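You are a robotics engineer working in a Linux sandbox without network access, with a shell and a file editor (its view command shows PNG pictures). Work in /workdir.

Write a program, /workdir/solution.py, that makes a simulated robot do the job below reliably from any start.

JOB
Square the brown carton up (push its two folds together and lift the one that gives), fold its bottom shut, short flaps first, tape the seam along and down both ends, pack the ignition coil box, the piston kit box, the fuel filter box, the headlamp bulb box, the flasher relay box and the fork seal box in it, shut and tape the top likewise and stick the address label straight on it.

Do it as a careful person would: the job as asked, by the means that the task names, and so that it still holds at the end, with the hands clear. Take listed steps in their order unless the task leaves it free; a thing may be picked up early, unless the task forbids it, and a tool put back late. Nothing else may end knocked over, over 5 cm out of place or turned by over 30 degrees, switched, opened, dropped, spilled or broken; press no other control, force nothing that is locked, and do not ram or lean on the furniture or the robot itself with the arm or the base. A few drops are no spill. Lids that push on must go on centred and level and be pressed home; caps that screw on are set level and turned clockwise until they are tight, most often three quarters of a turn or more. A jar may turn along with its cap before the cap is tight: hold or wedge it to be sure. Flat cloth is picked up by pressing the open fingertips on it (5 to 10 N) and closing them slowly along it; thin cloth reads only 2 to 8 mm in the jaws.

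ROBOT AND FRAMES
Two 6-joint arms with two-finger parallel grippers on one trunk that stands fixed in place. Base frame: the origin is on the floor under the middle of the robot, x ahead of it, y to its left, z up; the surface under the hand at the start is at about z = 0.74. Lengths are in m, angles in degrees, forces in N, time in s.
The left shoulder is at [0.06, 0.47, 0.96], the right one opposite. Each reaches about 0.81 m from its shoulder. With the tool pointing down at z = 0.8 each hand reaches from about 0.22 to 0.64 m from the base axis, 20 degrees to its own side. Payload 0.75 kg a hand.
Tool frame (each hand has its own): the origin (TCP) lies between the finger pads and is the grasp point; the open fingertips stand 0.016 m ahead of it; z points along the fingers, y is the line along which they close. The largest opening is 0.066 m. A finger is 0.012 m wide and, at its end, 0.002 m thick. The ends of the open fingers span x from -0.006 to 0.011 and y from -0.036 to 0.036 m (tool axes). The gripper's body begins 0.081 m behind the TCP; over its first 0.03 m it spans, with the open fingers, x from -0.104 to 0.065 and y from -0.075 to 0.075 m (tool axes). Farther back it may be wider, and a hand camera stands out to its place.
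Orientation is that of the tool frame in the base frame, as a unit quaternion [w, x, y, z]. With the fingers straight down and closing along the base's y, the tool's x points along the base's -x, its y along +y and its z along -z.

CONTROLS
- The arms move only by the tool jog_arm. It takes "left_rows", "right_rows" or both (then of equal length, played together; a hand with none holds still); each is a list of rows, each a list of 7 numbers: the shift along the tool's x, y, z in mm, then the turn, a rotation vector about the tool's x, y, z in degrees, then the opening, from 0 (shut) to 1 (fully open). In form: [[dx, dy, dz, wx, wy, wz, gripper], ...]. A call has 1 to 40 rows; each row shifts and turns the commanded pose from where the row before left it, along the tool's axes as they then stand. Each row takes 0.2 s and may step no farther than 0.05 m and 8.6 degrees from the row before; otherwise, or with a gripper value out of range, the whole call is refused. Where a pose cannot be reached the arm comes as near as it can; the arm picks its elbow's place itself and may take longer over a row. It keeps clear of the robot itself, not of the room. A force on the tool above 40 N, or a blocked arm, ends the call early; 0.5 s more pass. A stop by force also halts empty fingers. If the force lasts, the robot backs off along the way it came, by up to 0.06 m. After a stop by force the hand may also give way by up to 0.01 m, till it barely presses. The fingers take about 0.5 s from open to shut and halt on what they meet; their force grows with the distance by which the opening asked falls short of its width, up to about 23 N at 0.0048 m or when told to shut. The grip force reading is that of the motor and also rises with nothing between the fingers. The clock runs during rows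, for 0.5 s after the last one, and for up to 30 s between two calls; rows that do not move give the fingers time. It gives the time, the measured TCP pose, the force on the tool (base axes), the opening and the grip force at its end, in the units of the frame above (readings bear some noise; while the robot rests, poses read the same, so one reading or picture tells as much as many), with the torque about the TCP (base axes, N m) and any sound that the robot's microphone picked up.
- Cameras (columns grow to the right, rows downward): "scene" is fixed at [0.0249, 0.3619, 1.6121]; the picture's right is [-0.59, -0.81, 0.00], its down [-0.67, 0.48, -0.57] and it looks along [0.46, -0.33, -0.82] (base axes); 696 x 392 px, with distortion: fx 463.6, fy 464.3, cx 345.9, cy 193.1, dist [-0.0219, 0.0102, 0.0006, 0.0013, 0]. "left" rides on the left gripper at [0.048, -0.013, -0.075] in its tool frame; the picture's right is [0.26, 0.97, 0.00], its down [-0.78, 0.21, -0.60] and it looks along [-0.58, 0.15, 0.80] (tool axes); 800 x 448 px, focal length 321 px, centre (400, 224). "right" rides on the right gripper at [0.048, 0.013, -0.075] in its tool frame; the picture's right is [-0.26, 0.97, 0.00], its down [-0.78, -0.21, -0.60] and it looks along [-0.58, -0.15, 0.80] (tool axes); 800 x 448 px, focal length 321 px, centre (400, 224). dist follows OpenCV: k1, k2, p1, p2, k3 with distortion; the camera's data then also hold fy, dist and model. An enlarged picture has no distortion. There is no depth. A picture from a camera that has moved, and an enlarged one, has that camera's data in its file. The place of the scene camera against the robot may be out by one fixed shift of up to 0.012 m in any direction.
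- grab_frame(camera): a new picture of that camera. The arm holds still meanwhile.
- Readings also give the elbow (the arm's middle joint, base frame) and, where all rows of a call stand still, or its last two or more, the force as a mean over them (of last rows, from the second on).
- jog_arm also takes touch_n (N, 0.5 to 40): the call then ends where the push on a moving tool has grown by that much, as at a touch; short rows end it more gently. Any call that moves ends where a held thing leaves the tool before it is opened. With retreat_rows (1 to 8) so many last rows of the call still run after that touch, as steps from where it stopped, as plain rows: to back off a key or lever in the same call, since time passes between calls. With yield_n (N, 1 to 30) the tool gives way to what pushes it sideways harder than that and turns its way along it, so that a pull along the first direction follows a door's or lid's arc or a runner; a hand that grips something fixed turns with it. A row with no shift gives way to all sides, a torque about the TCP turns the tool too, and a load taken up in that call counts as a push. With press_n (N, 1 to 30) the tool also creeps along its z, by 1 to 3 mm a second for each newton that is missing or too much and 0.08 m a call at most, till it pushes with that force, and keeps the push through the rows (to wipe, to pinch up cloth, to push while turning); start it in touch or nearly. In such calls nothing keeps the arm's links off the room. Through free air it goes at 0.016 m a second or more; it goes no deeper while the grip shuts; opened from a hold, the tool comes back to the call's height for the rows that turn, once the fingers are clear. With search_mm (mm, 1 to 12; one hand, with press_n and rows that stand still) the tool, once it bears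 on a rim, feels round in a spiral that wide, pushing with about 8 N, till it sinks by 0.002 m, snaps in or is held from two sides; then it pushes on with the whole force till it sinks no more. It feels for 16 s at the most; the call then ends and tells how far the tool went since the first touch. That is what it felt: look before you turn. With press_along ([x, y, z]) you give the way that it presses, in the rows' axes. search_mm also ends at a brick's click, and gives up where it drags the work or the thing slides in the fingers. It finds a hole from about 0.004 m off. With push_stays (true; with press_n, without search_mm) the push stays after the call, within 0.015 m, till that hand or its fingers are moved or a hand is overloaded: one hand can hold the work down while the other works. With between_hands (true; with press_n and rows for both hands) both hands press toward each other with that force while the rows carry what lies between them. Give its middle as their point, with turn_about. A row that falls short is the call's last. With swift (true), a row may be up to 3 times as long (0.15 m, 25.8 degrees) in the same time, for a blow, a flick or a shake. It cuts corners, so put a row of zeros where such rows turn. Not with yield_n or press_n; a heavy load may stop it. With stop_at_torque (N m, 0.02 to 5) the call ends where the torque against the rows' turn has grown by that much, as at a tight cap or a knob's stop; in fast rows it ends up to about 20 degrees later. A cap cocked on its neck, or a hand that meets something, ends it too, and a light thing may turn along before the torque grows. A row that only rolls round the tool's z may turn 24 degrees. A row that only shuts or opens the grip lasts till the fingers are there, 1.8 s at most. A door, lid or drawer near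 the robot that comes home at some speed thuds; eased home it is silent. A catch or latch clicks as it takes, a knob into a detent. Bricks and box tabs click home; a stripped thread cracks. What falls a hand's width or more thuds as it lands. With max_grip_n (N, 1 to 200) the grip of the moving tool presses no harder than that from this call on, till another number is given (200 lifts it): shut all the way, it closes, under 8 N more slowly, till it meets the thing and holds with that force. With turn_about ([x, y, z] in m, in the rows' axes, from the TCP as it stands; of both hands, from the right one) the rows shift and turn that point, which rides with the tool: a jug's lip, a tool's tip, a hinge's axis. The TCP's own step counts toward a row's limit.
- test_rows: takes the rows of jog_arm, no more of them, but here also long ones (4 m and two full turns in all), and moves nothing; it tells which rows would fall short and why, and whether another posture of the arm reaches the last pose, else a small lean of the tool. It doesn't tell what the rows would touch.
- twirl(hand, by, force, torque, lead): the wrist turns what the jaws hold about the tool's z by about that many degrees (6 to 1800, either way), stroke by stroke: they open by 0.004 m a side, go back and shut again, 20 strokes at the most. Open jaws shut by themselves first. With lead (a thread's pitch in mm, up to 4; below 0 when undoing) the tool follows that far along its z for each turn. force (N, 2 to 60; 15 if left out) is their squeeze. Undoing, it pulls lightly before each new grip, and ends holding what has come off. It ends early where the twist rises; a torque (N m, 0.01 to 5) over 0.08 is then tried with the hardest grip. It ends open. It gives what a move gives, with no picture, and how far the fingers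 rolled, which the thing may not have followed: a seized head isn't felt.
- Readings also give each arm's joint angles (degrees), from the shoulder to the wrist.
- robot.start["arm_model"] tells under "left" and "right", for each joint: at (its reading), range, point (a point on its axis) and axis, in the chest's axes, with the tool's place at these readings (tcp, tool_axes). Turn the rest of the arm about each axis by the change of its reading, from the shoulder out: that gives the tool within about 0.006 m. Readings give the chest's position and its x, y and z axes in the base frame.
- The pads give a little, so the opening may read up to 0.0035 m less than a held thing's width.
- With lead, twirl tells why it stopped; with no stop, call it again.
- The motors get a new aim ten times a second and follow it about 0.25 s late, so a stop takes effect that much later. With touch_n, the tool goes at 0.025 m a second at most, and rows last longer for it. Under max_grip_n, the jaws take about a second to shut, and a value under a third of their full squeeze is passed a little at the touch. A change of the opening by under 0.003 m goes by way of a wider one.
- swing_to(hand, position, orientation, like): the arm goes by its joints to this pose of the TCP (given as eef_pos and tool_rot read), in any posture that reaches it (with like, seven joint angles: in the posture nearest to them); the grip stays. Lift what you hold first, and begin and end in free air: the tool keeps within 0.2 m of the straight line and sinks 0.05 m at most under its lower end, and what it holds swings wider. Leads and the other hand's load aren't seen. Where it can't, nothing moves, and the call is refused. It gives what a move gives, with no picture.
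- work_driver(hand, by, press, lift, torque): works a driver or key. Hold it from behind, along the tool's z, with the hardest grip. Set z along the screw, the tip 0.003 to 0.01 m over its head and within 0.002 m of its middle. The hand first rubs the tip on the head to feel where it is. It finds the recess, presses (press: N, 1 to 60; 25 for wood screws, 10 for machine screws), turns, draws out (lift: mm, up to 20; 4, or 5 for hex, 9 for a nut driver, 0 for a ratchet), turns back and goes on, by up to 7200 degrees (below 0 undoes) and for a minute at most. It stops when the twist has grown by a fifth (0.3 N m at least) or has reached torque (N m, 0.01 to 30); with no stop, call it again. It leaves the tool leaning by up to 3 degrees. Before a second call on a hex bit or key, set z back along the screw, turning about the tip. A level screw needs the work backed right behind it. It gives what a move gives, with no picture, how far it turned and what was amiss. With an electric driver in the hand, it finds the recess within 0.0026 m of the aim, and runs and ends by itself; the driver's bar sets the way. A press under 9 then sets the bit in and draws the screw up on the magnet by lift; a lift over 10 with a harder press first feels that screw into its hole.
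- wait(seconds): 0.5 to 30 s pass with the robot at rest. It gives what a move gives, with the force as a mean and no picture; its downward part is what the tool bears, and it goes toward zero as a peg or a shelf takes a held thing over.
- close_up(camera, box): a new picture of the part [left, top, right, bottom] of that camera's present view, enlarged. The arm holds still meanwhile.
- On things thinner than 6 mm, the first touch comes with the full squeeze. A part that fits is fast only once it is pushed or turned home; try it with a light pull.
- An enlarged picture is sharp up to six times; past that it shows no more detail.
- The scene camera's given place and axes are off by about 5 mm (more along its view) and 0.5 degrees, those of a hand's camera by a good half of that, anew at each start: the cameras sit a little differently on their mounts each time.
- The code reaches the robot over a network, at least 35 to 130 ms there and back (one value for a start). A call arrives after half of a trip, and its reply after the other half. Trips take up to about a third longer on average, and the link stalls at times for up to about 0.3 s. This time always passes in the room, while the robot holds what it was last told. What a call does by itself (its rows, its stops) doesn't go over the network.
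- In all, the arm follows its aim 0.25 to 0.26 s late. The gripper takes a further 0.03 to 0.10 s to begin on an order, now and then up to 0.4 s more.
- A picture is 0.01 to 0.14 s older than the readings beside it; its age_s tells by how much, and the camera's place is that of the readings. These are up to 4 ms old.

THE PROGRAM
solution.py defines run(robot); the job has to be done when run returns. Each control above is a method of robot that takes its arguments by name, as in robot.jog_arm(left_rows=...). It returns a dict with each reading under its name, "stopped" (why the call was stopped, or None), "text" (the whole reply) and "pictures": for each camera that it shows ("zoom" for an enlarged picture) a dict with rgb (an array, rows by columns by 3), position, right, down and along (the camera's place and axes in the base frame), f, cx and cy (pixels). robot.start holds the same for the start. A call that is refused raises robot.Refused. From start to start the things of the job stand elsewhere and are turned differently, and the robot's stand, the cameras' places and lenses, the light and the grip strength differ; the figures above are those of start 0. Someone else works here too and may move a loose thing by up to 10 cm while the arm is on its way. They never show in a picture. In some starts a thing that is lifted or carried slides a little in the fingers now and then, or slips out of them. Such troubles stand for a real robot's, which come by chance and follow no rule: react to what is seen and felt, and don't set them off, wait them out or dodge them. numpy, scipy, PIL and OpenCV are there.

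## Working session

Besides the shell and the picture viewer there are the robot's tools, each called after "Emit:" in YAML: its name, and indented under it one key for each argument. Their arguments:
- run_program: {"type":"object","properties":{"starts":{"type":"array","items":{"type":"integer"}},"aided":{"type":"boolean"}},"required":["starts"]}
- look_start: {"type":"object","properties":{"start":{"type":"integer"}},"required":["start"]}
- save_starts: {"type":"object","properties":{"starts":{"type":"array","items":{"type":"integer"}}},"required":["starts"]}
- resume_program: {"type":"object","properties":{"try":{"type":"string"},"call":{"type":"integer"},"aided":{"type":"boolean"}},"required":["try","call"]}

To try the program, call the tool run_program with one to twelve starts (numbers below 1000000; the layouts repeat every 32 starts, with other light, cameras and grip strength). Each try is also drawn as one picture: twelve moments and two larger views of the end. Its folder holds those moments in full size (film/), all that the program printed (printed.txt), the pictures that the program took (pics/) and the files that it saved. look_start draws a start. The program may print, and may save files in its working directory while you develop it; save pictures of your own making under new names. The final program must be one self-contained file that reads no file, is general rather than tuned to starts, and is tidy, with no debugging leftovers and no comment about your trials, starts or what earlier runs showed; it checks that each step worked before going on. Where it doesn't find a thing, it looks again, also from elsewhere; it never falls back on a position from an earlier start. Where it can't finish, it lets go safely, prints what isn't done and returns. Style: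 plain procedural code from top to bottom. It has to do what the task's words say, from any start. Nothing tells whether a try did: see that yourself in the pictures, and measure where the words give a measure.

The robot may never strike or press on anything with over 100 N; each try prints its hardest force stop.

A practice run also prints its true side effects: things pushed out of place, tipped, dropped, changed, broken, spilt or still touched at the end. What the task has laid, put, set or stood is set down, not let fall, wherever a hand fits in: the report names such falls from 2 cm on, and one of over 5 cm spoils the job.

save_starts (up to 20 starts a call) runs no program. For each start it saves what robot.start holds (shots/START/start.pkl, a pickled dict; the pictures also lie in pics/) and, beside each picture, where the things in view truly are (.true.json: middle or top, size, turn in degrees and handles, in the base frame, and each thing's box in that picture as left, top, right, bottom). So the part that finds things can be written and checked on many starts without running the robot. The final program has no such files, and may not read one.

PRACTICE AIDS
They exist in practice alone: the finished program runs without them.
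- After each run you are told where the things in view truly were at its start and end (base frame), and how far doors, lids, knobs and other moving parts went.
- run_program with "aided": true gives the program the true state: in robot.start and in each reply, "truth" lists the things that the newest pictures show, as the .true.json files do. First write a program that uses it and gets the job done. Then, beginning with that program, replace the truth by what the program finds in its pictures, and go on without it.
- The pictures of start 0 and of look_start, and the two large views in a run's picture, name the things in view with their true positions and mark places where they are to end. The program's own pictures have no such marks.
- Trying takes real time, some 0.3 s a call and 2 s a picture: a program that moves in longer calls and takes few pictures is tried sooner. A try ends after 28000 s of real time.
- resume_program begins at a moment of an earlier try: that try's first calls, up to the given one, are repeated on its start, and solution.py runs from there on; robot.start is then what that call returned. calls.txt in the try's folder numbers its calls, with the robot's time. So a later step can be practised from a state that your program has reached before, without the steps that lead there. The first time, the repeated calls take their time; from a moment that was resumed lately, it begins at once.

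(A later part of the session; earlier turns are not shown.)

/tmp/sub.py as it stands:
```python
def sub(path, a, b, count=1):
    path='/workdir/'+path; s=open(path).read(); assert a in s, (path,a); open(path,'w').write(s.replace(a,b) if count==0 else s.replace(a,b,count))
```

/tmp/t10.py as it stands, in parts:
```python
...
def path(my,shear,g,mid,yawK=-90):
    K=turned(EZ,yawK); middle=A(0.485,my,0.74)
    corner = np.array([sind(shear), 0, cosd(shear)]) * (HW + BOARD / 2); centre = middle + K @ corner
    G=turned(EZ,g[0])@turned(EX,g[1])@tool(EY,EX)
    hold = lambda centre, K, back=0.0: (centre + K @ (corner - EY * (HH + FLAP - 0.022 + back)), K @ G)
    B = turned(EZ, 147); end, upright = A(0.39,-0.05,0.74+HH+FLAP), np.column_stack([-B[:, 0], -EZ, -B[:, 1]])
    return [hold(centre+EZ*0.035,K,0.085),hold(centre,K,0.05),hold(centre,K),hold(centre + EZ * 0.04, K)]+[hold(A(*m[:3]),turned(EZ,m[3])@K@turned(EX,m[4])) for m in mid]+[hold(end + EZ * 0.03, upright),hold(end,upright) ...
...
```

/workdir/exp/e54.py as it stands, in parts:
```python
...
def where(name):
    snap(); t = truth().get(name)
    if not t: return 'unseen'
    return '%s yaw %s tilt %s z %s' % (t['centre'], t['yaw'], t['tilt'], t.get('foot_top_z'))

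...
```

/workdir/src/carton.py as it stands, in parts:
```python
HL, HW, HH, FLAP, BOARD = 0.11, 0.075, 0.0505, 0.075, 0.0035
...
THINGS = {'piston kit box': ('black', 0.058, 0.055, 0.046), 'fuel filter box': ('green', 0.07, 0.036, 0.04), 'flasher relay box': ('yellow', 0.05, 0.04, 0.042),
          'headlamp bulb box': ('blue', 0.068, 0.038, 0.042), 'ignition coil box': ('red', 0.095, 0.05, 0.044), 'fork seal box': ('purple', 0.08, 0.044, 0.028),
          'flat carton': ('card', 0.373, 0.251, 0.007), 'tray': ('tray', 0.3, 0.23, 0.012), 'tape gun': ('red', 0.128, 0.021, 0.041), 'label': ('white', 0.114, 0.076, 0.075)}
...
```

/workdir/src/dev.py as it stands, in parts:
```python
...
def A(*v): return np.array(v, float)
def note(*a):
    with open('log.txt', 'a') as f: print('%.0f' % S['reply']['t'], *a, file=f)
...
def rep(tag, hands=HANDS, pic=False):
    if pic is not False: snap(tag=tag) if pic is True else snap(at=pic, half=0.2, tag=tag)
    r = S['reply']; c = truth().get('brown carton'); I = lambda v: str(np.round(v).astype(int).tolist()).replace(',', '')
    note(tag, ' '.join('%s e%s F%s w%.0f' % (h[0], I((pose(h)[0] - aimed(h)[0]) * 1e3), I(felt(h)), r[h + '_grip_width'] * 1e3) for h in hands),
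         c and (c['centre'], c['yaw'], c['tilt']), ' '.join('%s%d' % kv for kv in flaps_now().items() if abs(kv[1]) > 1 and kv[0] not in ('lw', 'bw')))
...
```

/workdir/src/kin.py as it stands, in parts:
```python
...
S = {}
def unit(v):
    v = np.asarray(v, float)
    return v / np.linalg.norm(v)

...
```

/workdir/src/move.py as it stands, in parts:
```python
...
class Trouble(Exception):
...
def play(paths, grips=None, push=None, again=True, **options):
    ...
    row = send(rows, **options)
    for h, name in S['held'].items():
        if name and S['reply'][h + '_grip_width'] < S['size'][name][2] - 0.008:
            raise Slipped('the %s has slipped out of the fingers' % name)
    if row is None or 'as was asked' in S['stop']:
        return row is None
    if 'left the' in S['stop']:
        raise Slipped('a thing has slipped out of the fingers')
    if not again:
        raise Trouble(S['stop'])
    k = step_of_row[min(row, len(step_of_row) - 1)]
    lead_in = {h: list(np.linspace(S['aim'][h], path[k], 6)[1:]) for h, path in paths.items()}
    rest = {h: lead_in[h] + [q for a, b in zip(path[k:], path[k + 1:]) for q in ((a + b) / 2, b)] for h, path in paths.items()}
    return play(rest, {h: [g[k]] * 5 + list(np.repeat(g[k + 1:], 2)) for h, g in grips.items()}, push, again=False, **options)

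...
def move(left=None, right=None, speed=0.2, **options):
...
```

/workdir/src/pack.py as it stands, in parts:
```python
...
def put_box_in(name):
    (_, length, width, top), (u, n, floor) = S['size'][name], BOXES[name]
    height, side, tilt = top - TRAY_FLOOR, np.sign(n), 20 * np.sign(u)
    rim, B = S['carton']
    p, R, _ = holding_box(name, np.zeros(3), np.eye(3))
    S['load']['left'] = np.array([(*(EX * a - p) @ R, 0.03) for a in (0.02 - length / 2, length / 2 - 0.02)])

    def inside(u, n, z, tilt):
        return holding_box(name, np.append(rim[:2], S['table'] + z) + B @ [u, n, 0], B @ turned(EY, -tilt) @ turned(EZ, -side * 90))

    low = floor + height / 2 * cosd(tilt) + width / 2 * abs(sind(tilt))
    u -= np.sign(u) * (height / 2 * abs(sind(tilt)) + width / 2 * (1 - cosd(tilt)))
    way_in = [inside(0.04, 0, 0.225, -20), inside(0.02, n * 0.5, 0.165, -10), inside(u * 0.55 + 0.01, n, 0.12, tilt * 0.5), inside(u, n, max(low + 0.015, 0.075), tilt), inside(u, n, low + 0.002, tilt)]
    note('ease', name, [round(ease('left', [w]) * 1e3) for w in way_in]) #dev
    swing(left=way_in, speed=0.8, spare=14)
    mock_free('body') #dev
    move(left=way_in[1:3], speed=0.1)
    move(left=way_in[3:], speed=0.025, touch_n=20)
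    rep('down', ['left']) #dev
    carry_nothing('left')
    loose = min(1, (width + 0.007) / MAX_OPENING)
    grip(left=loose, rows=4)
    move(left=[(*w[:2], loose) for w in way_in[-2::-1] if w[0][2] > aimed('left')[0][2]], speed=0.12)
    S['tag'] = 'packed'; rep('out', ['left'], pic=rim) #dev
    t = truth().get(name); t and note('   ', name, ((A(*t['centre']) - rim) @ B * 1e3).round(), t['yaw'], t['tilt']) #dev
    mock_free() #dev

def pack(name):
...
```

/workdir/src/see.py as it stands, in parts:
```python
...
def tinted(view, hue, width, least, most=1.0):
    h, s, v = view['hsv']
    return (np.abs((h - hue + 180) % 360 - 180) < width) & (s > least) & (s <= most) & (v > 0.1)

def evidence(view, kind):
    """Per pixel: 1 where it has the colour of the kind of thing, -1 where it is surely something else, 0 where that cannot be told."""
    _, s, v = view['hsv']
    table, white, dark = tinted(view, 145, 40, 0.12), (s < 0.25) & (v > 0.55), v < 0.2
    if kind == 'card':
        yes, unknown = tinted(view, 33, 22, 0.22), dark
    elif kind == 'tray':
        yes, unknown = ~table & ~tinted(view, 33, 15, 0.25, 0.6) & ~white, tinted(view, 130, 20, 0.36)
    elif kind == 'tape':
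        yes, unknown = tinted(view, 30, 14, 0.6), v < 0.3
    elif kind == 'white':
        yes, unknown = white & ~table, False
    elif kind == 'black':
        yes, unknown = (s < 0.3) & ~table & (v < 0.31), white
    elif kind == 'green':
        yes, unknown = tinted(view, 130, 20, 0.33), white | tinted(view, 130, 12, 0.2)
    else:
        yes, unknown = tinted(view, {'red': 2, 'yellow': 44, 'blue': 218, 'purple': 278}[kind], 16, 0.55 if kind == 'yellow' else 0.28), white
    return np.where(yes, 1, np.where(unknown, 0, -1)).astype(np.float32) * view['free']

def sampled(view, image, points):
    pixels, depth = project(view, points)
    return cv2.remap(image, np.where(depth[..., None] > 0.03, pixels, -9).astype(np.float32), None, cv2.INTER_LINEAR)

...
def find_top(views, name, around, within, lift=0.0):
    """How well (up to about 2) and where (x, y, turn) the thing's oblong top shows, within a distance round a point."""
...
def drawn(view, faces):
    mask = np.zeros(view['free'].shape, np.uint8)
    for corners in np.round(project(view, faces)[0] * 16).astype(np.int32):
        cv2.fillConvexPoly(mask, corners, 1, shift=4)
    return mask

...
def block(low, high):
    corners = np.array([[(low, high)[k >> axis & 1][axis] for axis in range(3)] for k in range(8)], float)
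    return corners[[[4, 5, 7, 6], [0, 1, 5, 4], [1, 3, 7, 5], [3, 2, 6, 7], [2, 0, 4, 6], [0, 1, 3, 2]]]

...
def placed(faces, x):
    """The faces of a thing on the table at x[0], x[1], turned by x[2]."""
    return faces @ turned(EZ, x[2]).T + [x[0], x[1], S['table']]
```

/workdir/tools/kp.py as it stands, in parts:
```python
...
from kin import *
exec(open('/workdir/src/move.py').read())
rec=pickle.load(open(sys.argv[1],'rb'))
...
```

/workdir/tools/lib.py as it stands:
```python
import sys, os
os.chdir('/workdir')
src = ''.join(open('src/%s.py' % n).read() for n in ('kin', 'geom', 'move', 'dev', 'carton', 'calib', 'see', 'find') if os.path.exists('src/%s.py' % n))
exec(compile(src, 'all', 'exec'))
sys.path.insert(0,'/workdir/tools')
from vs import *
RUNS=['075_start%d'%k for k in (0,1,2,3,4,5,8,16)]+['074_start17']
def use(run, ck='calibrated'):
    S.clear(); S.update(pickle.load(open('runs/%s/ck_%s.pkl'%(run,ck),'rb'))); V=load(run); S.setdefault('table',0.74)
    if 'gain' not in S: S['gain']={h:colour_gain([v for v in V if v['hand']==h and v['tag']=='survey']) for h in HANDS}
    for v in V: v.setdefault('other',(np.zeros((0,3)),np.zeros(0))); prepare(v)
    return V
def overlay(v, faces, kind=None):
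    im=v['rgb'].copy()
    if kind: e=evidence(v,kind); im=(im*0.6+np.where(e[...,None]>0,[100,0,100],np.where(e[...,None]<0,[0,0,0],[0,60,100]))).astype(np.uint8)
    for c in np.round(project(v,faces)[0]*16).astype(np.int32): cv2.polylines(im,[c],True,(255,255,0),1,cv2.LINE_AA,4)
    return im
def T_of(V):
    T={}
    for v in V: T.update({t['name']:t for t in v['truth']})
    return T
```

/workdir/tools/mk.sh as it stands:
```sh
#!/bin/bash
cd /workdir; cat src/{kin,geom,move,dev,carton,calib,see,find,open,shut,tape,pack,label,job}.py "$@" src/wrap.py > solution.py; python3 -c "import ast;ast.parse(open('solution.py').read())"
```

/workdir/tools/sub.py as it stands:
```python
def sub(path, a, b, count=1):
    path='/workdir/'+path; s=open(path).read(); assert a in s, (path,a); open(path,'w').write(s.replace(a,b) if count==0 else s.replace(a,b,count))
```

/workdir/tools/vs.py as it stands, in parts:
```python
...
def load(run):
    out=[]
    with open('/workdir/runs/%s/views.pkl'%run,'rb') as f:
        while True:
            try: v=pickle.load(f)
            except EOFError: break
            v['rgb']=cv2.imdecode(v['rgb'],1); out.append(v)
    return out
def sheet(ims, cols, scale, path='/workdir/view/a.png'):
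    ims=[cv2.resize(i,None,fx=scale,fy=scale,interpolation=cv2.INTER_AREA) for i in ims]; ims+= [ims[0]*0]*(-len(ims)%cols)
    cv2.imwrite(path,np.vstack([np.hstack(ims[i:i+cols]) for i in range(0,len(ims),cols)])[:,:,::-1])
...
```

```bash
cd /workdir; cat tools/vs.py | head -40; cat > /tmp/a.py <<'E'
exec(open('/workdir/tools/lib.py').read())
V=use('085_start26','turn_it_over')
W=[v for v in V if v['tag']=='piston kit box']
ims=[]
for v in W[:3]:
    ims+= [v['rgb'], overlay(v, placed(block([-.029,-.0275,0],[.029,.0275,0.046]), A(0.302,0.329,-88+90)), 'black')]
    print(v['place'][0], [np.median(c[drawn(v, placed(block([-.02,-.02,0],[.02,.02,0.046])[:1], A(0.302,0.329,2)))>0]) for c in v['hsv']])
sheet(ims,2)
E
python3 /tmp/a.py
```

```text
import pickle, sys, cv2, numpy as np
def load(run):
    out=[]
    with open('/workdir/runs/%s/views.pkl'%run,'rb') as f:
        while True:
            try: v=pickle.load(f)
            except EOFError: break
            v['rgb']=cv2.imdecode(v['rgb'],1); out.append(v)
    return out
def sheet(ims, cols, scale, path='/workdir/view/a.png'):
    ims=[cv2.resize(i,None,fx=scale,fy=scale,interpolation=cv2.INTER_AREA) for i in ims]; ims+= [ims[0]*0]*(-len(ims)%cols)
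    cv2.imwrite(path,np.vstack([np.hstack(ims[i:i+cols]) for i in range(0,len(ims),cols)])[:,:,::-1])
def tagged(v,i=''):
    im=v['rgb'].copy(); cv2.putText(im,'%s %s %s'%(i,v['hand'][0],v['tag']),(5,30),0,1,(255,255,0),2); return im
if __name__=='__main__':
    V=load(sys.argv[1]); idx=eval(sys.argv[2]) if len(sys.argv)>2 else range(len(V))
    sheet([tagged(V[i],i) for i in idx], int(sys.argv[3]) if len(sys.argv)>3 else 6, float(sys.argv[4]) if len(sys.argv)>4 else 0.35)
[0.284 0.32  1.005] [np.float32(212.8309), np.float32(0.049126647), np.float32(0.33138782)]
[0.314 0.297 1.125] [np.float32(206.67807), np.float32(0.035067163), np.float32(0.37267926)]
[0.335 0.26  1.057] [np.float32(206.8779), np.float32(0.035914473), np.float32(0.36728746)]Traceback (most recent call last):
  File "/tmp/a.py", line 8, in <module>
    sheet(ims,2)
    ~~~~~^^^^^^^
TypeError: sheet() missing 1 required positional argument: 'scale'
```

```bash
cd /workdir; sed -i 's/sheet(ims,2)/sheet(ims,2,0.8)/' /tmp/a.py; python3 /tmp/a.py
```

```text
[0.284 0.32  1.005] [np.float32(212.8309), np.float32(0.049126647), np.float32(0.33138782)]
[0.314 0.297 1.125] [np.float32(206.67807), np.float32(0.035067163), np.float32(0.37267926)]
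[0.335 0.26  1.057] [np.float32(206.8779), np.float32(0.035914473), np.float32(0.36728746)]
```

View /workdir/view/a.png

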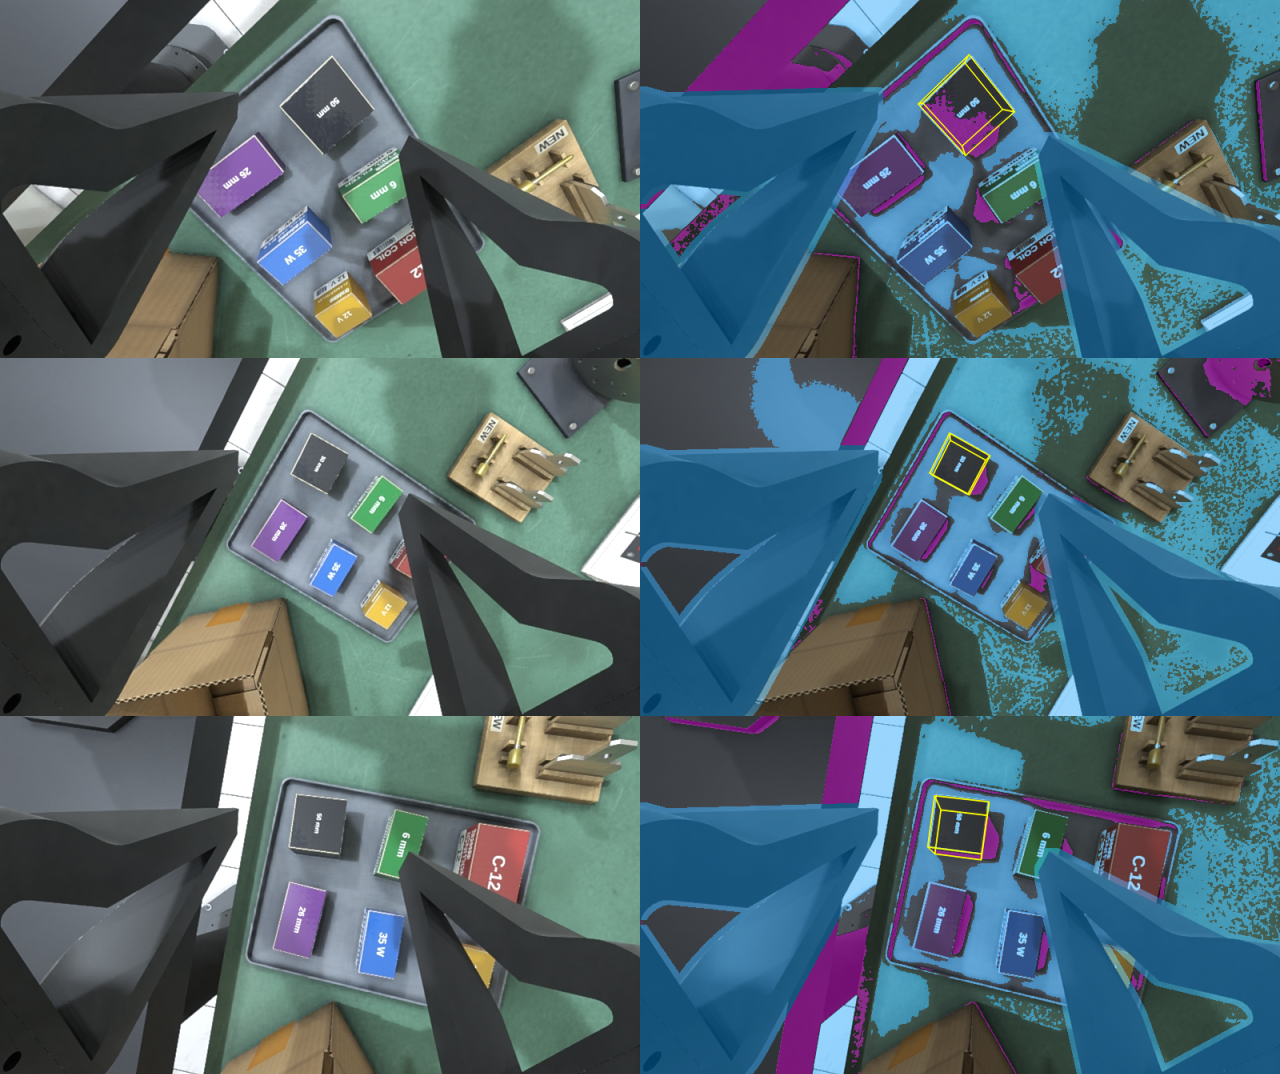

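```bash
cd /workdir; cat > /tmp/a.py <<'E'
exec(open('/workdir/tools/lib.py').read())
import glob
for d in sorted(glob.glob('runs/08[1-5]_*')):
    run=d[5:]
    if not os.path.exists(d+'/ck_turn_it_over.pkl') and not os.path.exists(d+'/ck_turned.pkl'): continue
    try: V=use(run,'turn_it_over' if os.path.exists(d+'/ck_turn_it_over.pkl') else 'turned')
    except Exception as e: print(run,e); continue
    W=[v for v in V if v['tag']=='piston kit box'][:2]+[v for v in V if v['tag']=='check' and any(t['name']=='piston kit box' for t in v['truth'])][:0]
    for v in W:
        m,pl=find_top([v],'piston kit box',S['where']['piston kit box'],0.13)
        top=drawn(v, placed(block([-.022,-.022,0],[.022,.022,0.046])[:1], pl))>0
        ringm=(drawn(v, placed(block([-.06,-.06,0],[.06,.06,0.004])[:1], pl))>0)&~(drawn(v, placed(block([-.033,-.033,0],[.033,.033,0.046]), pl))>0)&(v['free']>0)
        h,s,val=v['hsv']; tb=tinted(v,145,40,0.12)&(v['free']>0)
        ringm&=(s<0.3)&~tb
        print(run,'%.2f'%m,'top',np.percentile(val[top],[10,50,80]).round(2),'tray',np.percentile(val[ringm],[10,50,90]).round(2),'table',np.percentile(val[tb],[50,90]).round(2), 'sat', np.median(s[top]).round(2), np.median(s[ringm]).round(2))
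E
python3 /tmp/a.py; ls runs/081_start10 | grep ck_
```

```text
ck_calibrated.pkl
ck_shut0.pkl
ck_stood.pklTraceback (most recent call last):
  File "/tmp/a.py", line 10, in <module>
    m,pl=find_top([v],'piston kit box',S['where']['piston kit box'],0.13)
         ~~~~~~~~^^^^^^^^^^^^^^^^^^^^^^^^^^^^^^^^^^^^^^^^^^^^^^^^^^^^^^^^
  File "all", line 840, in find_top
KeyError: 'size'
```

```bash
cd /workdir; sed -i "s/    W=\[v for v in V if v\['tag'\]=='piston kit box'\]/    S.setdefault('size',dict(THINGS))\n&/" /tmp/a.py; python3 /tmp/a.py
```

```text
081_start12 2.08 top [0.24 0.27 0.28] tray [0.23 0.44 0.53] table [0.49 0.59] sat 0.04 0.1
081_start18 2.01 top [0.2  0.22 0.25] tray [0.23 0.45 0.5 ] table [0.51 0.59] sat 0.1 0.09
081_start3 2.05 top [0.21 0.22 0.26] tray [0.21 0.44 0.5 ] table [0.5  0.56] sat 0.1 0.09
081_start6 2.12 top [0.21 0.22 0.24] tray [0.18 0.36 0.49] table [0.48 0.56] sat 0.04 0.08
083_start11 2.00 top [0.24 0.27 0.3 ] tray [0.22 0.41 0.57] table [0.55 0.63] sat 0.04 0.09
083_start11 2.15 top [0.21 0.22 0.22] tray [0.3  0.41 0.48] table [0.44 0.52] sat 0.04 0.1
083_start13 2.09 top [0.23 0.26 0.28] tray [0.21 0.39 0.54] table [0.52 0.62] sat 0.05 0.09
083_start9 1.96 top [0.24 0.27 0.3 ] tray [0.22 0.47 0.55] table [0.52 0.6 ] sat 0.06 0.09
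084_start20 1.95 top [0.24 0.26 0.29] tray [0.26 0.52 0.58] table [0.6  0.67] sat 0.1 0.09
084_start22 1.98 top [0.23 0.27 0.28] tray [0.23 0.45 0.53] table [0.49 0.57] sat 0.05 0.09
084_start23 1.93 top [0.24 0.26 0.28] tray [0.28 0.52 0.57] table [0.6  0.67] sat 0.1 0.09
084_start24 2.32 top [0.23 0.25 0.27] tray [0.23 0.41 0.57] table [0.56 0.61] sat 0.03 0.07
084_start25 1.80 top [0.25 0.3  0.31] tray [0.25 0.47 0.57] table [0.53 0.62] sat 0.06 0.09
084_start26 1.45 top [0.27 0.3  0.33] tray [0.29 0.55 0.62] table [0.53 0.67] sat 0.07 0.08
084_start27 2.02 top [0.23 0.25 0.28] tray [0.23 0.48 0.55] table [0.54 0.61] sat 0.11 0.1
085_start21 2.00 top [0.22 0.23 0.26] tray [0.23 0.47 0.52] table [0.55 0.6 ] sat 0.09 0.08
085_start26 1.31 top [0.28 0.33 0.35] tray [0.3  0.57 0.64] table [0.55 0.69] sat 0.05 0.08
085_start26 0.96 top [0.36 0.37 0.39] tray [0.32 0.6  0.66] table [0.59 0.69] sat 0.04 0.08
085_start33 2.06 top [0.19 0.21 0.23] tray [0.15 0.34 0.47] table [0.45 0.53] sat 0.04 0.08
085_start36 1.90 top [0.23 0.24 0.26] tray [0.18 0.39 0.55] table [0.54 0.63] sat 0.03 0.07
085_start38 2.05 top [0.2  0.21 0.25] tray [0.19 0.43 0.48] table [0.49 0.54] sat 0.1 0.08
085_start39 2.12 top [0.22 0.26 0.28] tray [0.21 0.43 0.53] table [0.48 0.58] sat 0.04 0.09
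085_start42 2.13 top [0.21 0.23 0.27] tray [0.19 0.42 0.51] table [0.5  0.57] sat 0.11 0.1
085_start45 1.81 top [0.26 0.27 0.32] tray [0.26 0.54 0.6 ] table [0.61 0.69] sat 0.09 0.08
```

```bash
cd /workdir; cat > /tmp/a.py <<'E'
exec(open('/workdir/tools/lib.py').read())
import glob
old=evidence
def mk(f):
    def ev(view,kind):
        _, s, v = view['hsv']
        table, white = tinted(view, 145, 40, 0.12), (s < 0.25) & (v > 0.55)
        yes, unknown = (s < 0.3) & ~table & (v < f(v,table,view)), white
        return np.where(yes, 1, np.where(unknown, 0, -1)).astype(np.float32) * view['free']
    return ev
opts=[old, mk(lambda v,t,w: 0.6*np.percentile(v[t],90)), mk(lambda v,t,w: 0.57*np.percentile(np.append(v[t],[0.55]*99),90))]
for d in sorted(glob.glob('runs/08[3-5]_*')):
    run=d[5:]
    if not os.path.exists(d+'/ck_turn_it_over.pkl') and not os.path.exists(d+'/ck_turned.pkl'): continue
    V=use(run,'turn_it_over' if os.path.exists(d+'/ck_turn_it_over.pkl') else 'turned')
    S.setdefault('size',dict(THINGS))
    idx=[i for i,v in enumerate(V) if v['tag']=='piston kit box']
    W=[V[i] for i in idx]+[V[i+1] for i in idx if i+1<len(V) and V[i+1]['tag']=='check']
    gone=[v for v in V if v['tag']=='fuel filter box'][:1]
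    sur=[v for v in V if v['tag']=='survey']
    out=run
    for views in [[v] for v in W]+[sur]+[gone]*len(gone):
        out+=' | '+views[0]['tag'][:3]
        for o in opts:
            evidence=o
            m,pl=find_top(views,'piston kit box',S['where']['piston kit box'] if len(views)==1 else S['where']['tray'],0.06 if views[0]['tag']=='check' else 0.13 if len(views)==1 else 0.17)
            out+=' %.2f'%m+('*' if np.linalg.norm(pl[:2]-S['where']['piston kit box'][:2])>0.015 else '')
    print(out, flush=True)
E
python3 /tmp/a.py
```

```text
083_start11 | pis 2.00 2.06 2.05 | pis 2.15* 2.16* 2.14* | che 1.94* 1.95* 1.94* | che 1.67* 1.88* 1.84* | sur 1.61 1.83 1.69 | fue 0.44* 0.48* 0.46*
083_start13 | pis 2.09 2.11 2.11 | che 1.55 1.84 1.78 | sur 1.74 1.91 1.81 | fue 0.50* 0.56* 0.56*
083_start9 | pis 1.96 1.98 1.98 | che 1.82 2.10 2.06 | sur 1.94 2.05 2.02 | fue 0.65* 0.65* 0.65*
084_start20 | pis 1.95 2.02 2.01 | che 1.65 1.86 1.82 | sur 2.01 2.06 2.04 | fue 0.62* 0.63* 0.62*
084_start22 | pis 1.98 2.00 1.99 | che 1.57 1.78 1.71 | sur 1.67 1.77 1.71 | fue 0.51* 0.57* 0.57*
084_start23 | pis 1.93 1.99 1.98 | che 1.47 1.60 1.53 | sur 1.67 1.86 1.76 | fue 0.48* 0.58* 0.57*
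084_start24 | pis 2.32 2.34 2.34 | che 1.30 2.42 2.16 | sur 2.14 2.20 2.13 | fue 0.28* 0.54* 0.47*
084_start25 | pis 1.80 2.04 2.04 | che 1.60 1.59 1.51 | sur 1.81 1.88 1.86 | fue 0.56* 0.56* 0.56*
084_start26 | pis 1.45 2.00 1.99 | che 1.93 2.10 2.03 | sur 1.16 1.96 1.64 | fue 0.57* 0.57* 0.57*
084_start27 | pis 2.02 2.04 2.03 | che 1.68 1.81 1.72 | sur 1.80 1.93 1.83 | fue 0.41 0.45* 0.44*
085_start21 | pis 2.00 2.02 2.01 | che 1.81 1.83 1.76 | sur 1.79 1.94 1.84 | fue 0.48* 0.50* 0.50*
085_start26 | pis 1.31 2.05 2.04 | pis 0.96 2.15 2.06 | pis 1.11 2.22 1.79 | pis 0.93 2.13 2.12 | pis 1.11 2.00 1.76 | sur 1.12 1.89 1.57
085_start33 | pis 2.06 2.07 2.06 | che 2.12 2.18 2.17 | sur 1.98 2.05 2.03 | fue 0.40* 0.43* 0.40*
085_start36 | pis 1.90 1.92 1.92 | che 1.58 1.73 1.70 | sur 1.65 1.85 1.69 | fue 0.49* 0.51* 0.51*
085_start38 | pis 2.05 2.05 2.05 | che 2.04 2.09 2.05 | sur 1.74 1.91 1.75 | fue 0.42 0.42* 0.42
085_start39 | pis 2.12 2.13 2.12 | che 1.97 2.09 2.06 | sur 1.79 1.89 1.81 | fue 0.67* 0.67* 0.67*
085_start42 | pis 2.13 2.14 2.13 | che 2.13 2.10 2.06 | sur 1.66 1.78 1.67 | fue 0.41 0.41 0.41
085_start45 | pis 1.81 2.07 2.07 | che 1.53 1.77 1.69 | sur 1.77 1.94 1.83 | fue 0.42* 0.42* 0.42*
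```

```bash
cd /workdir; cat > /tmp/p.py <<'E'
exec(open('tools/sub.py').read())
sub('src/see.py', "(s < 0.3) & ~table & (v < 0.31), white", "(s < 0.3) & ~table & (v < 0.6 * np.percentile(np.append(v[table], 0.55), 90)), white")
E
python3 /tmp/p.py; grep "locate fuel\|locate head" runs/08[0-5]_*/log.txt | awk '$6<2.05' | cut -c1-150; echo; grep "locate tape\|locate flat\|locate label" runs/08[3-5]_*/log.txt | awk '{k=$3; m=($3=="label")?$4:$5; a=($3=="label")?$5:$6; if(!(k in lo)||m<lo[k])lo[k]=m; if(!(k in la)||a<la[k])la[k]=a} END{for(k in lo)print k,lo[k],la[k]}'; grep "locate label" runs/08[3-5]_*/log.txt | awk '{print $4,$5}' | sort -n | head -8 | tr '\n' ';'; echo; grep -h " carton 0\.\| tube 0\." runs/08[3-5]_*/log.txt | awk '{print $3}' | sort -n | head -20 | tr '\n' ' '; grep -B6 -A6 "out of reach" runs/085_start45/log.txt | cut -c1-330
```

```text
runs/080_start4/log.txt:687 locate fuel filter box 1.19 False (0,2,5.0)
runs/080_start4/log.txt:691 locate fuel filter box 2.01 False (-2,2,1.0)
runs/083_start13/log.txt:854 locate headlamp bulb box 1.65 False (-6,2,-1.0)
runs/084_start26/log.txt:863 locate fuel filter box 1.32 False (9,0,0.0)
runs/085_start36/log.txt:786 locate headlamp bulb box 1.85 False (1,3,1.0)
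runs/085_start45/log.txt:679 locate fuel filter box 1.67 False (-7,-0,1.0)

tape 1.06 0.96
flat 1.04 0.86
label 1.84 0.66
1.84 0.71;1.87 0.66;1.98 0.66;1.98 0.75;2.0 0.99;2.0 0.99;2.01 0.94;2.01 0.98;
0.82 0.82 0.83 0.85 0.85 0.85 0.86 0.86 0.86 0.87 0.87 0.87 0.87 0.87 0.87 0.88 0.88 0.88 0.88 0.88 726 locate flasher relay box 2.36 False (-8,-0,-1.0)
736 check flasher relay box 0.0 2.38 [-2. -1.] (-7,-3,1.0)
740 gripped flasher relay box 0.0382 0.04
742 check flasher relay box 0.05 1.8 [1. 1.] (-7,-0,0.0)
742 ease flasher relay box [96, 71, 42, 32, 34]
756 down l e[3 -2 9] F[-1 2 -7] w38 ([0.442, 0.083, 0.792], -46.0, 90) lb89 fb90 bb89
758 stopped left hand out of reach, approached as far as the arm can: row 1 (row 1: the arm can't take that pose from this posture; short by 0.0 m and 3.0 degrees
765 out l e[1 1 0] F[-1 1 1] w47 ([0.442, 0.083, 0.792], -46.0, 90) bt-1 lb89
765     flasher relay box [ 57. -43. -78.] 46.0 0
765 CHECKPOINT pack_the_flasher_relay_box call 421
776 carton 0.95 [  0.382   0.029 133.76   -3.57    1.08    2.16    0.      2.64 ] off (-7,2,-0.2) shear 3 bt-1 lb89
781 locate headlamp bulb box 2.4 False (-7,-0,1.0)
790 check headlamp bulb box 0.0 2.31 [-2. -0.] (-7,-2,1.0)
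```

```bash
cd /workdir; grep -n "stopped" -A1 runs/085_start45/calls.txt | head; sed -n '414,421p' runs/085_start45/calls.txt | cut -c1-600; cat > /tmp/a.py <<'E'
exec(open('/workdir/tools/lib.py').read())
ims=[]
for run,n,k in (('084_start26','fuel filter box','green'),('085_start45','fuel filter box','green'),('085_start36','headlamp bulb box','blue')):
    V=use(run,'turn_it_over')
    v=[v for v in V if v['tag']==n][0]
    m,pl=find_top([v],n,S['where'][n],0.13)
    ims+= [v['rgb'], overlay(v, placed(block([-.035,-.018,0],[.035,.018,0.04]), pl), k)]
    print(m, v['place'][0], [np.median(c[drawn(v, placed(block([-.03,-.015,0],[.03,.015,0.04])[:1], pl))>0]) for c in v['hsv']])
sheet(ims,2,0.7)
E
python3 /tmp/a.py
```

```text
414 751.9 s jog_arm
415 756.5 s jog_arm
416 757.9 s jog_arm
417 758.6 s swing_to
418 759.4 s swing_to
419 762.2 s jog_arm
420 764.8 s jog_arm
421 764.8 s close_up
2.348836898803711 [0.375 0.311 1.002] [np.float32(130.69275), np.float32(0.51562536), np.float32(0.6238676)]
2.361337184906006 [0.451 0.361 1.004] [np.float32(127.42121), np.float32(0.4849767), np.float32(0.528031)]
1.848150610923767 [0.473 0.259 1.007] [np.float32(218.27092), np.float32(0.6091216), np.float32(0.73147756)]
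```

View /workdir/view/a.png

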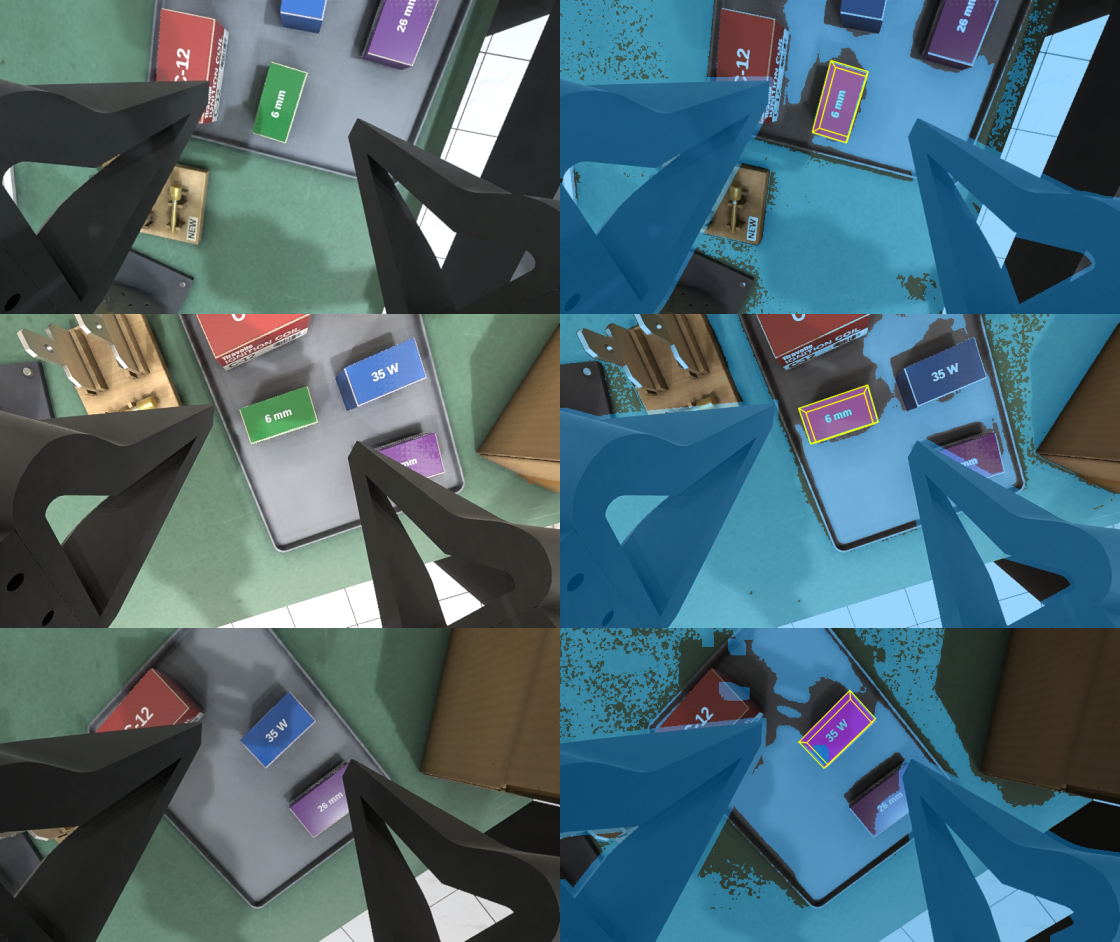

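```bash
cd /workdir; grep "fuel filter" runs/084_start26/log.txt runs/085_start45/log.txt | cut -c1-150; cat > /tmp/a.py <<'E'
exec(open('/workdir/tools/lib.py').read())
for run,n,k in (('084_start26','fuel filter box','green'),('085_start45','fuel filter box','green')):
    V=use(run,'turn_it_over')
    for v in [v for v in V if v['tag']==n]:
        print(v['t'], find_top([v],n,S['where'][n],0.13), S['where'][n], S['table'])
V=load('085_start45')
for v in V:
    if 730<v['t']<780: print(v['t'],v['tag'],v['hand'],np.degrees(v['q']).round())
E
python3 /tmp/a.py; grep -B3 -A3 "out of reach" runs/085_start36/log.txt | cut -c1-600
```

```text
runs/084_start26/log.txt:839 locate fuel filter box 2.35 False (8,-1,0.0)
runs/084_start26/log.txt:849 check fuel filter box 0.0 0.58 [ 2. 59.] (13,23,-4.0)
runs/084_start26/log.txt:853 gripped fuel filter box 0.0 0.036
runs/084_start26/log.txt:863 locate fuel filter box 1.32 False (9,0,0.0)
runs/084_start26/log.txt:868 locate fuel filter box 2.42 False (9,-0,0.0)
runs/084_start26/log.txt:874 check fuel filter box 0.0 2.27 [-1. -0.] (9,-2,0.0)
runs/084_start26/log.txt:879 gripped fuel filter box 0.035 0.036
runs/084_start26/log.txt:881 check fuel filter box 0.05 1.66 [-8. -1.] (10,-6,-1.0)
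runs/084_start26/log.txt:881 ease fuel filter box [102, 67, 33, 36, 38]
runs/084_start26/log.txt:896     fuel filter box [-52.  37. -79.] -134.0 0
runs/085_start45/log.txt:654 locate fuel filter box 2.36 False (-7,-0,0.0)
runs/085_start45/log.txt:664 check fuel filter box 0.0 0.68 [ 3. 59.] (-2,25,-5.0)
runs/085_start45/log.txt:668 gripped fuel filter box 0.0 0.036
runs/085_start45/log.txt:679 locate fuel filter box 1.67 False (-7,-0,1.0)
runs/085_start45/log.txt:687 check fuel filter box 0.0 2.24 [-1. -0.] (-8,-1,1.0)
runs/085_start45/log.txt:691 gripped fuel filter box 0.0351 0.036
runs/085_start45/log.txt:694 check fuel filter box 0.05 1.7 [-4. -2.] (-7,-5,0.0)
runs/085_start45/log.txt:694 ease fuel filter box [125, 93, 61, 64, 66]
runs/085_start45/log.txt:708     fuel filter box [-63.  28. -79.] -136.0 0
838.6 (2.348836898803711, array([ 0.395,  0.314, 84.   ])) [ 0.397  0.31  82.   ] 0.7392676041250643
863.2 (1.3268992900848389, array([ 0.334,  0.297, 86.   ])) [ 0.397  0.31  82.   ] 0.7392676041250643
867.8 (2.3983314037323, array([ 0.333,  0.297, 84.   ])) [ 0.397  0.31  82.   ] 0.7392676041250643
654.2 (2.361337184906006, array([ 0.472,  0.362, 88.   ])) [ 0.472  0.362 88.   ] 0.7395692923536915
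678.8 (1.6731730699539185, array([ 0.408,  0.342, 84.   ])) [ 0.472  0.362 88.   ] 0.7395692923536915
735.5 check left [-12.  45. -21. 152. -67. -88.]
742.1 check left [-14.  46. -23. 153. -68. -91.]
770.3 carton right [53. -0.  5. 11. 65.  1.]
775.7 carton right [ 16.  36. -28.  61.  98.  41.]
744 ease flasher relay box [100, 75, 46, 37, 39]
744 SLOW route left 52 0.1
763 down l e[3 -1 9] F[-1 2 -7] w38 ([0.434, 0.083, 0.792], -47.0, 90) lb89 fb90 bb89 ft-1
765 stopped left hand out of reach, approached as far as the arm can: row 1 (row 1: the arm can't take that pose from this posture; short by 0.0 m and 3.0 degrees
772 out l e[0 0 0] F[-1 1 1] w48 ([0.434, 0.083, 0.792], -47.0, 90) bt-1 ft-1 lb89
772     flasher relay box [ 62. -37. -79.] 44.0 0
772 CHECKPOINT pack_the_flasher_relay_box call 411
```

```bash
cd /workdir; cat exp/e57.py; cat > /tmp/a.py <<'E'
import pickle,numpy as np
for run in ('085_start45','085_start36','085_start33','085_start21','085_start42'):
  for n in ('flasher_relay','headlamp_bulb','fuel_filter','piston_kit'):
    S=pickle.load(open('/workdir/runs/%s/ck_pack_the_%s_box.pkl'%(run,n),'rb'))
    print(run,n,np.degrees(S['q']['left']).round(), np.degrees(S['offset']['left']).round(1), S.get('stop','')[:400] if n[:2]=='fl' else '')
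E
python3 /tmp/a.py; grep -h "check " runs/08[2-5]_*/log.txt | awk '{n=$3; for(i=3;i<9;i++) if($i=="0.0"){print n,$(i+1)}}' | sort -k1,1 -k2,2n | awk '{if(c[$1]++<6) a[$1]=a[$1]" "$2} END{for(k in a)print k,a[k]}'
```

```text
def run(robot):
    import os
    restore(robot, '/workdir/runs/%s/ck_tape_its_bottom.pkl' % os.environ['RUN'])
    mock_free()
    turn_over()
    note('place', S['carton'][0])
    for name in BOXES: pack(name)
    shut_top(); tape_shut(); stick_label()
085_start45 flasher_relay [ -68.   23.  -11.   32.   70. -126.] [-0.  -0.3  0.1 -0.   2.3  1.3] left hand out of reach, approached as far as the arm can: row 1 (row 1: the arm can't take that pose from this posture; short by 0.0 m and 3.0 degrees)
085_start45 headlamp_bulb [-44.  17.  -2. 150. -62. -72.] [-0.  -0.3  0.1 -0.   2.3  1.3] 
085_start45 fuel_filter [-44.  17.  -2. 150. -62. -72.] [-0.  -0.3  0.1 -0.   2.3  1.3] 
085_start45 piston_kit [ -68.   23.  -12.   32.   71. -125.] [-0.  -0.3  0.1 -0.   2.3  1.3] 
085_start36 flasher_relay [ -69.   22.  -10.   35.   71. -126.] [ 1.3 -0.4 -0.1 -2.6  1.3  2.2] left hand out of reach, approached as far as the arm can: row 1 (row 1: the arm can't take that pose from this posture; short by 0.0 m and 3.0 degrees)
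085_start36 headlamp_bulb [-45.  16.  -1. 152. -61. -73.] [ 1.3 -0.4 -0.1 -2.6  1.3  2.2] 
085_start36 fuel_filter [-45.  16.  -1. -28.  58. 107.] [ 1.3 -0.4 -0.1 -2.6  1.3  2.2] 
085_start36 piston_kit [ -69.   22.  -10. -145.  -74.   54.] [ 1.3 -0.4 -0.1 -2.6  1.3  2.2] 
085_start33 flasher_relay [ -67.   22.  -10.   31.   73. -119.] [-0.8  0.1 -0.1  1.4 -0.9 -5.2] stopped in row 8 (right hand): the force on the tool changed by as much as was asked; the commanded pose now lies on the row's line, as far along as the tool got
085_start33 headlamp_bulb [-43.  16.  -1. 148. -59. -66.] [-0.8  0.1 -0.1  1.4 -0.9 -5.2] 
085_start33 fuel_filter [-43.  17.  -2. -32.  61. 115.] [-0.8  0.1 -0.1  1.4 -0.9 -5.2] 
085_start33 piston_kit [ -67.   23.  -11. -149.  -72.   61.] [-0.8  0.1 -0.1  1.4 -0.9 -5.2] 
085_start21 flasher_relay [ -68.   23.  -11.   31.   69. -125.] [-0.1 -0.7  0.   0.6  3.3  0.4] stopped in row 9 (right hand): the force on the tool changed by as much as was asked; the commanded pose now lies on the row's line, as far along as the tool got
085_start21 headlamp_bulb [-44.  16.  -1. 149. -63. -72.] [-0.1 -0.7  0.   0.6  3.3  0.4] 
085_start21 fuel_filter [-43.  17.  -1. 149. -63. -71.] [-0.1 -0.7  0.   0.6  3.3  0.4] 
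085_start21 piston_kit [ -68.   23.  -12.   31.   70. -125.] [-0.1 -0.7  0.   0.6  3.3  0.4] 
085_start42 flasher_relay [ -68.   23.  -12.   32.   73. -119.] [ 0.2 -0.2 -0.2  0.1  0.8 -5.5] stopped in row 8 (right hand): the force on the tool changed by as much as was asked; the commanded pose now lies on the row's line, as far along as the tool got
085_start42 headlamp_bulb [-44.  17.  -2. -30.  59. 114.] [ 0.2 -0.2 -0.2  0.1  0.8 -5.5] 
085_start42 fuel_filter [-44.  17.  -2. 150. -61. -66.] [ 0.2 -0.2 -0.2  0.1  0.8 -5.5] 
085_start42 piston_kit [ -68.   24.  -13.   32.   73. -118.] [ 0.2 -0.2 -0.2  0.1  0.8 -5.5] 
tape  1.18 1.25 1.4 1.44 1.44 1.45
flasher  1.76 2.21 2.27 2.28 2.29 2.3
fuel  0.58 0.68 1.86 2.11 2.2 2.24
piston  1.3 1.47 1.53 1.55 1.58 1.59
ignition  1.56 1.57 1.65 1.68 1.68 1.77
headlamp  0.68 1.41 1.63 1.68 2.26 2.27
fork  1.61 1.84 1.91 1.97 2.11 2.14
```

```bash
cd /workdir; cat > /tmp/p.py <<'E'
exec(open('tools/sub.py').read())
sub('src/move.py', """    if not again:
        raise Trouble(S['stop'])
""", """    if not again:
        if 'out of reach' in S['stop'] and all(np.abs(S['q'][h] - path[-1]).max() < 0.1 for h, path in paths.items()):
            return True
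        raise Trouble(S['stop'])
""")
sub('src/pack.py', "    rep('down', ['left']) #dev\n", "    rep('down', ['left']); note('joints', np.degrees(S['q']['left']).round(), np.degrees(S['cmd']['left']).round()) #dev\n")
E
python3 /tmp/p.py; rm /tmp/mock/log.txt; tools/mk.sh; tools/m.sh 13 | tail -1; grep joints /tmp/mock/log.txt; grep -h "out of reach" runs/0[78]*/log.txt | cut -c1-200 | tail
```

```text
mock ok, t=1153
604 joints [ -60.   52.  -28. -144.  -58.   54.] [ -60.   52.  -28. -144.  -58.   54.]
647 joints [-48.  50. -22. -35.  46. 114.] [-48.  50. -22. -35.  46. 114.]
692 joints [ -60.   58.  -37.   20.   94. -103.] [ -60.   58.  -37.   20.   94. -103.]
730 joints [-48.  54. -29. 154. -85. -89.] [-48.  54. -29. 154. -85. -89.]
770 joints [-48.  51. -25. 152. -65. -80.] [-48.  51. -25. 152. -65. -80.]
806 joints [-48.  49. -26. -28.  68.  99.] [-48.  49. -26. -28.  68.  99.]
601 stopped right hand out of reach, approached as far as the arm can: row 8 (row 8: the arm would meet the robot's body; short by 0.016 m and 1.0 degrees)
604 stopped right hand out of reach, approached as far as the arm can: row 6 (row 6: the arm would meet the robot's body; short by 0.005 m and 0.0 degrees)
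606 CRASH Trouble("right hand out of reach, approached as far as the arm can: row 6 (row 6: the arm would meet the robot's body; short by 0.005 m and 0.0 degrees)") [('run', 1518), ('turn_over', 1178)
764 stopped left hand out of reach, approached as far as the arm can: row 1 (row 1: the arm can't take that pose from this posture; short by 0.0 m and 3.0 degrees
830 stopped left hand out of reach, approached as far as the arm can: row 12 (row 12: the arm can't take that pose from this posture; short by 0.008 m and 2.0 deg
803 stopped left hand out of reach, approached as far as the arm can: row 1 (row 1: the arm can't take that pose from this posture; short by 0.0 m and 4.0 degrees
421 stopped right hand out of reach, approached as far as the arm can: row 9 (row 9: the arm can't take that pose from this posture; short by 0.007 m and 2.0 degr
724 stopped left hand out of reach, approached as far as the arm can: row 1 (row 1: the arm can't take that pose from this posture; short by 0.0 m and 3.0 degrees
765 stopped left hand out of reach, approached as far as the arm can: row 1 (row 1: the arm can't take that pose from this posture; short by 0.0 m and 3.0 degrees
758 stopped left hand out of reach, approached as far as the arm can: row 1 (row 1: the arm can't take that pose from this posture; short by 0.0 m and 3.0 degrees
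```

```bash
cd /workdir; cat tools/walls.py
```

```text
exec(open('tools/lib.py').read())
def wall(v,carton,s,px=1.5):
    rim,B=carton; n,z=np.meshgrid(np.linspace(-0.085,0.085,int(170*px))*s,np.linspace(0.01,-0.11,int(120*px)))
    g=rim+np.stack([0*n+s*(HL+BOARD),n,z],-1)@B.T
    return sampled(v,v['rgb'],g),sampled(v,v['hsv'][1],g)
if __name__=='__main__':
  ims=[]
  for run in sys.argv[1:]:
    V=[v for v in use(run,'taped1') if v['tag']=='carton']
    for lo,hi in ((880,1010),(1100,2000)):
      for s in (1,-1):
        c=[v for v in V if lo<v['t']<hi]
        v=max(c,key=lambda v:unit(v['place'][0]-v['carton'][0])@v['carton'][1][:,0]*s+v['t']*1e-5)
        im,sat=wall(v,v['carton'],s); ims+=[im]
  sheet(ims,4,1)
```

```bash
cd /workdir; cat > tools/walls.py <<'E'
exec(open('tools/lib.py').read())
def wall(v,carton,s,px=1.5):
    rim,B=carton; n,z=np.meshgrid(np.linspace(-0.085,0.085,int(170*px))*s,np.linspace(0.01,-0.11,int(120*px)))
    g=rim+np.stack([0*n+s*(HL+BOARD),n,z],-1)@B.T
    return sampled(v,v['rgb'],g),sampled(v,v['hsv'][1],g)
if __name__=='__main__':
  ims=[]
  for run in sys.argv[1:]:
    tb,tt=(pickle.load(open('runs/%s/ck_%s.pkl'%(run,n),'rb'))['reply']['t'] for n in ('turn_it_over','tape_its_top'))
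    V=[v for v in use(run,'tape_its_top') if v['tag']=='carton']
    for lo,hi in ((tb-20,tb+250),(tt-20,3000)):
      for s in (1,-1):
        c=[v for v in V if lo<v['t']<hi]
        v=max(c,key=lambda v:unit(v['place'][0]-v['carton'][0])@v['carton'][1][:,0]*s+v['t']*1e-5)
        im,sat=wall(v,v['carton'],s); ims+=[im]
  sheet(ims,4,1)
E
python3 tools/walls.py 085_start{21,45,42,33,36,38}
```

```text
(no output)
```

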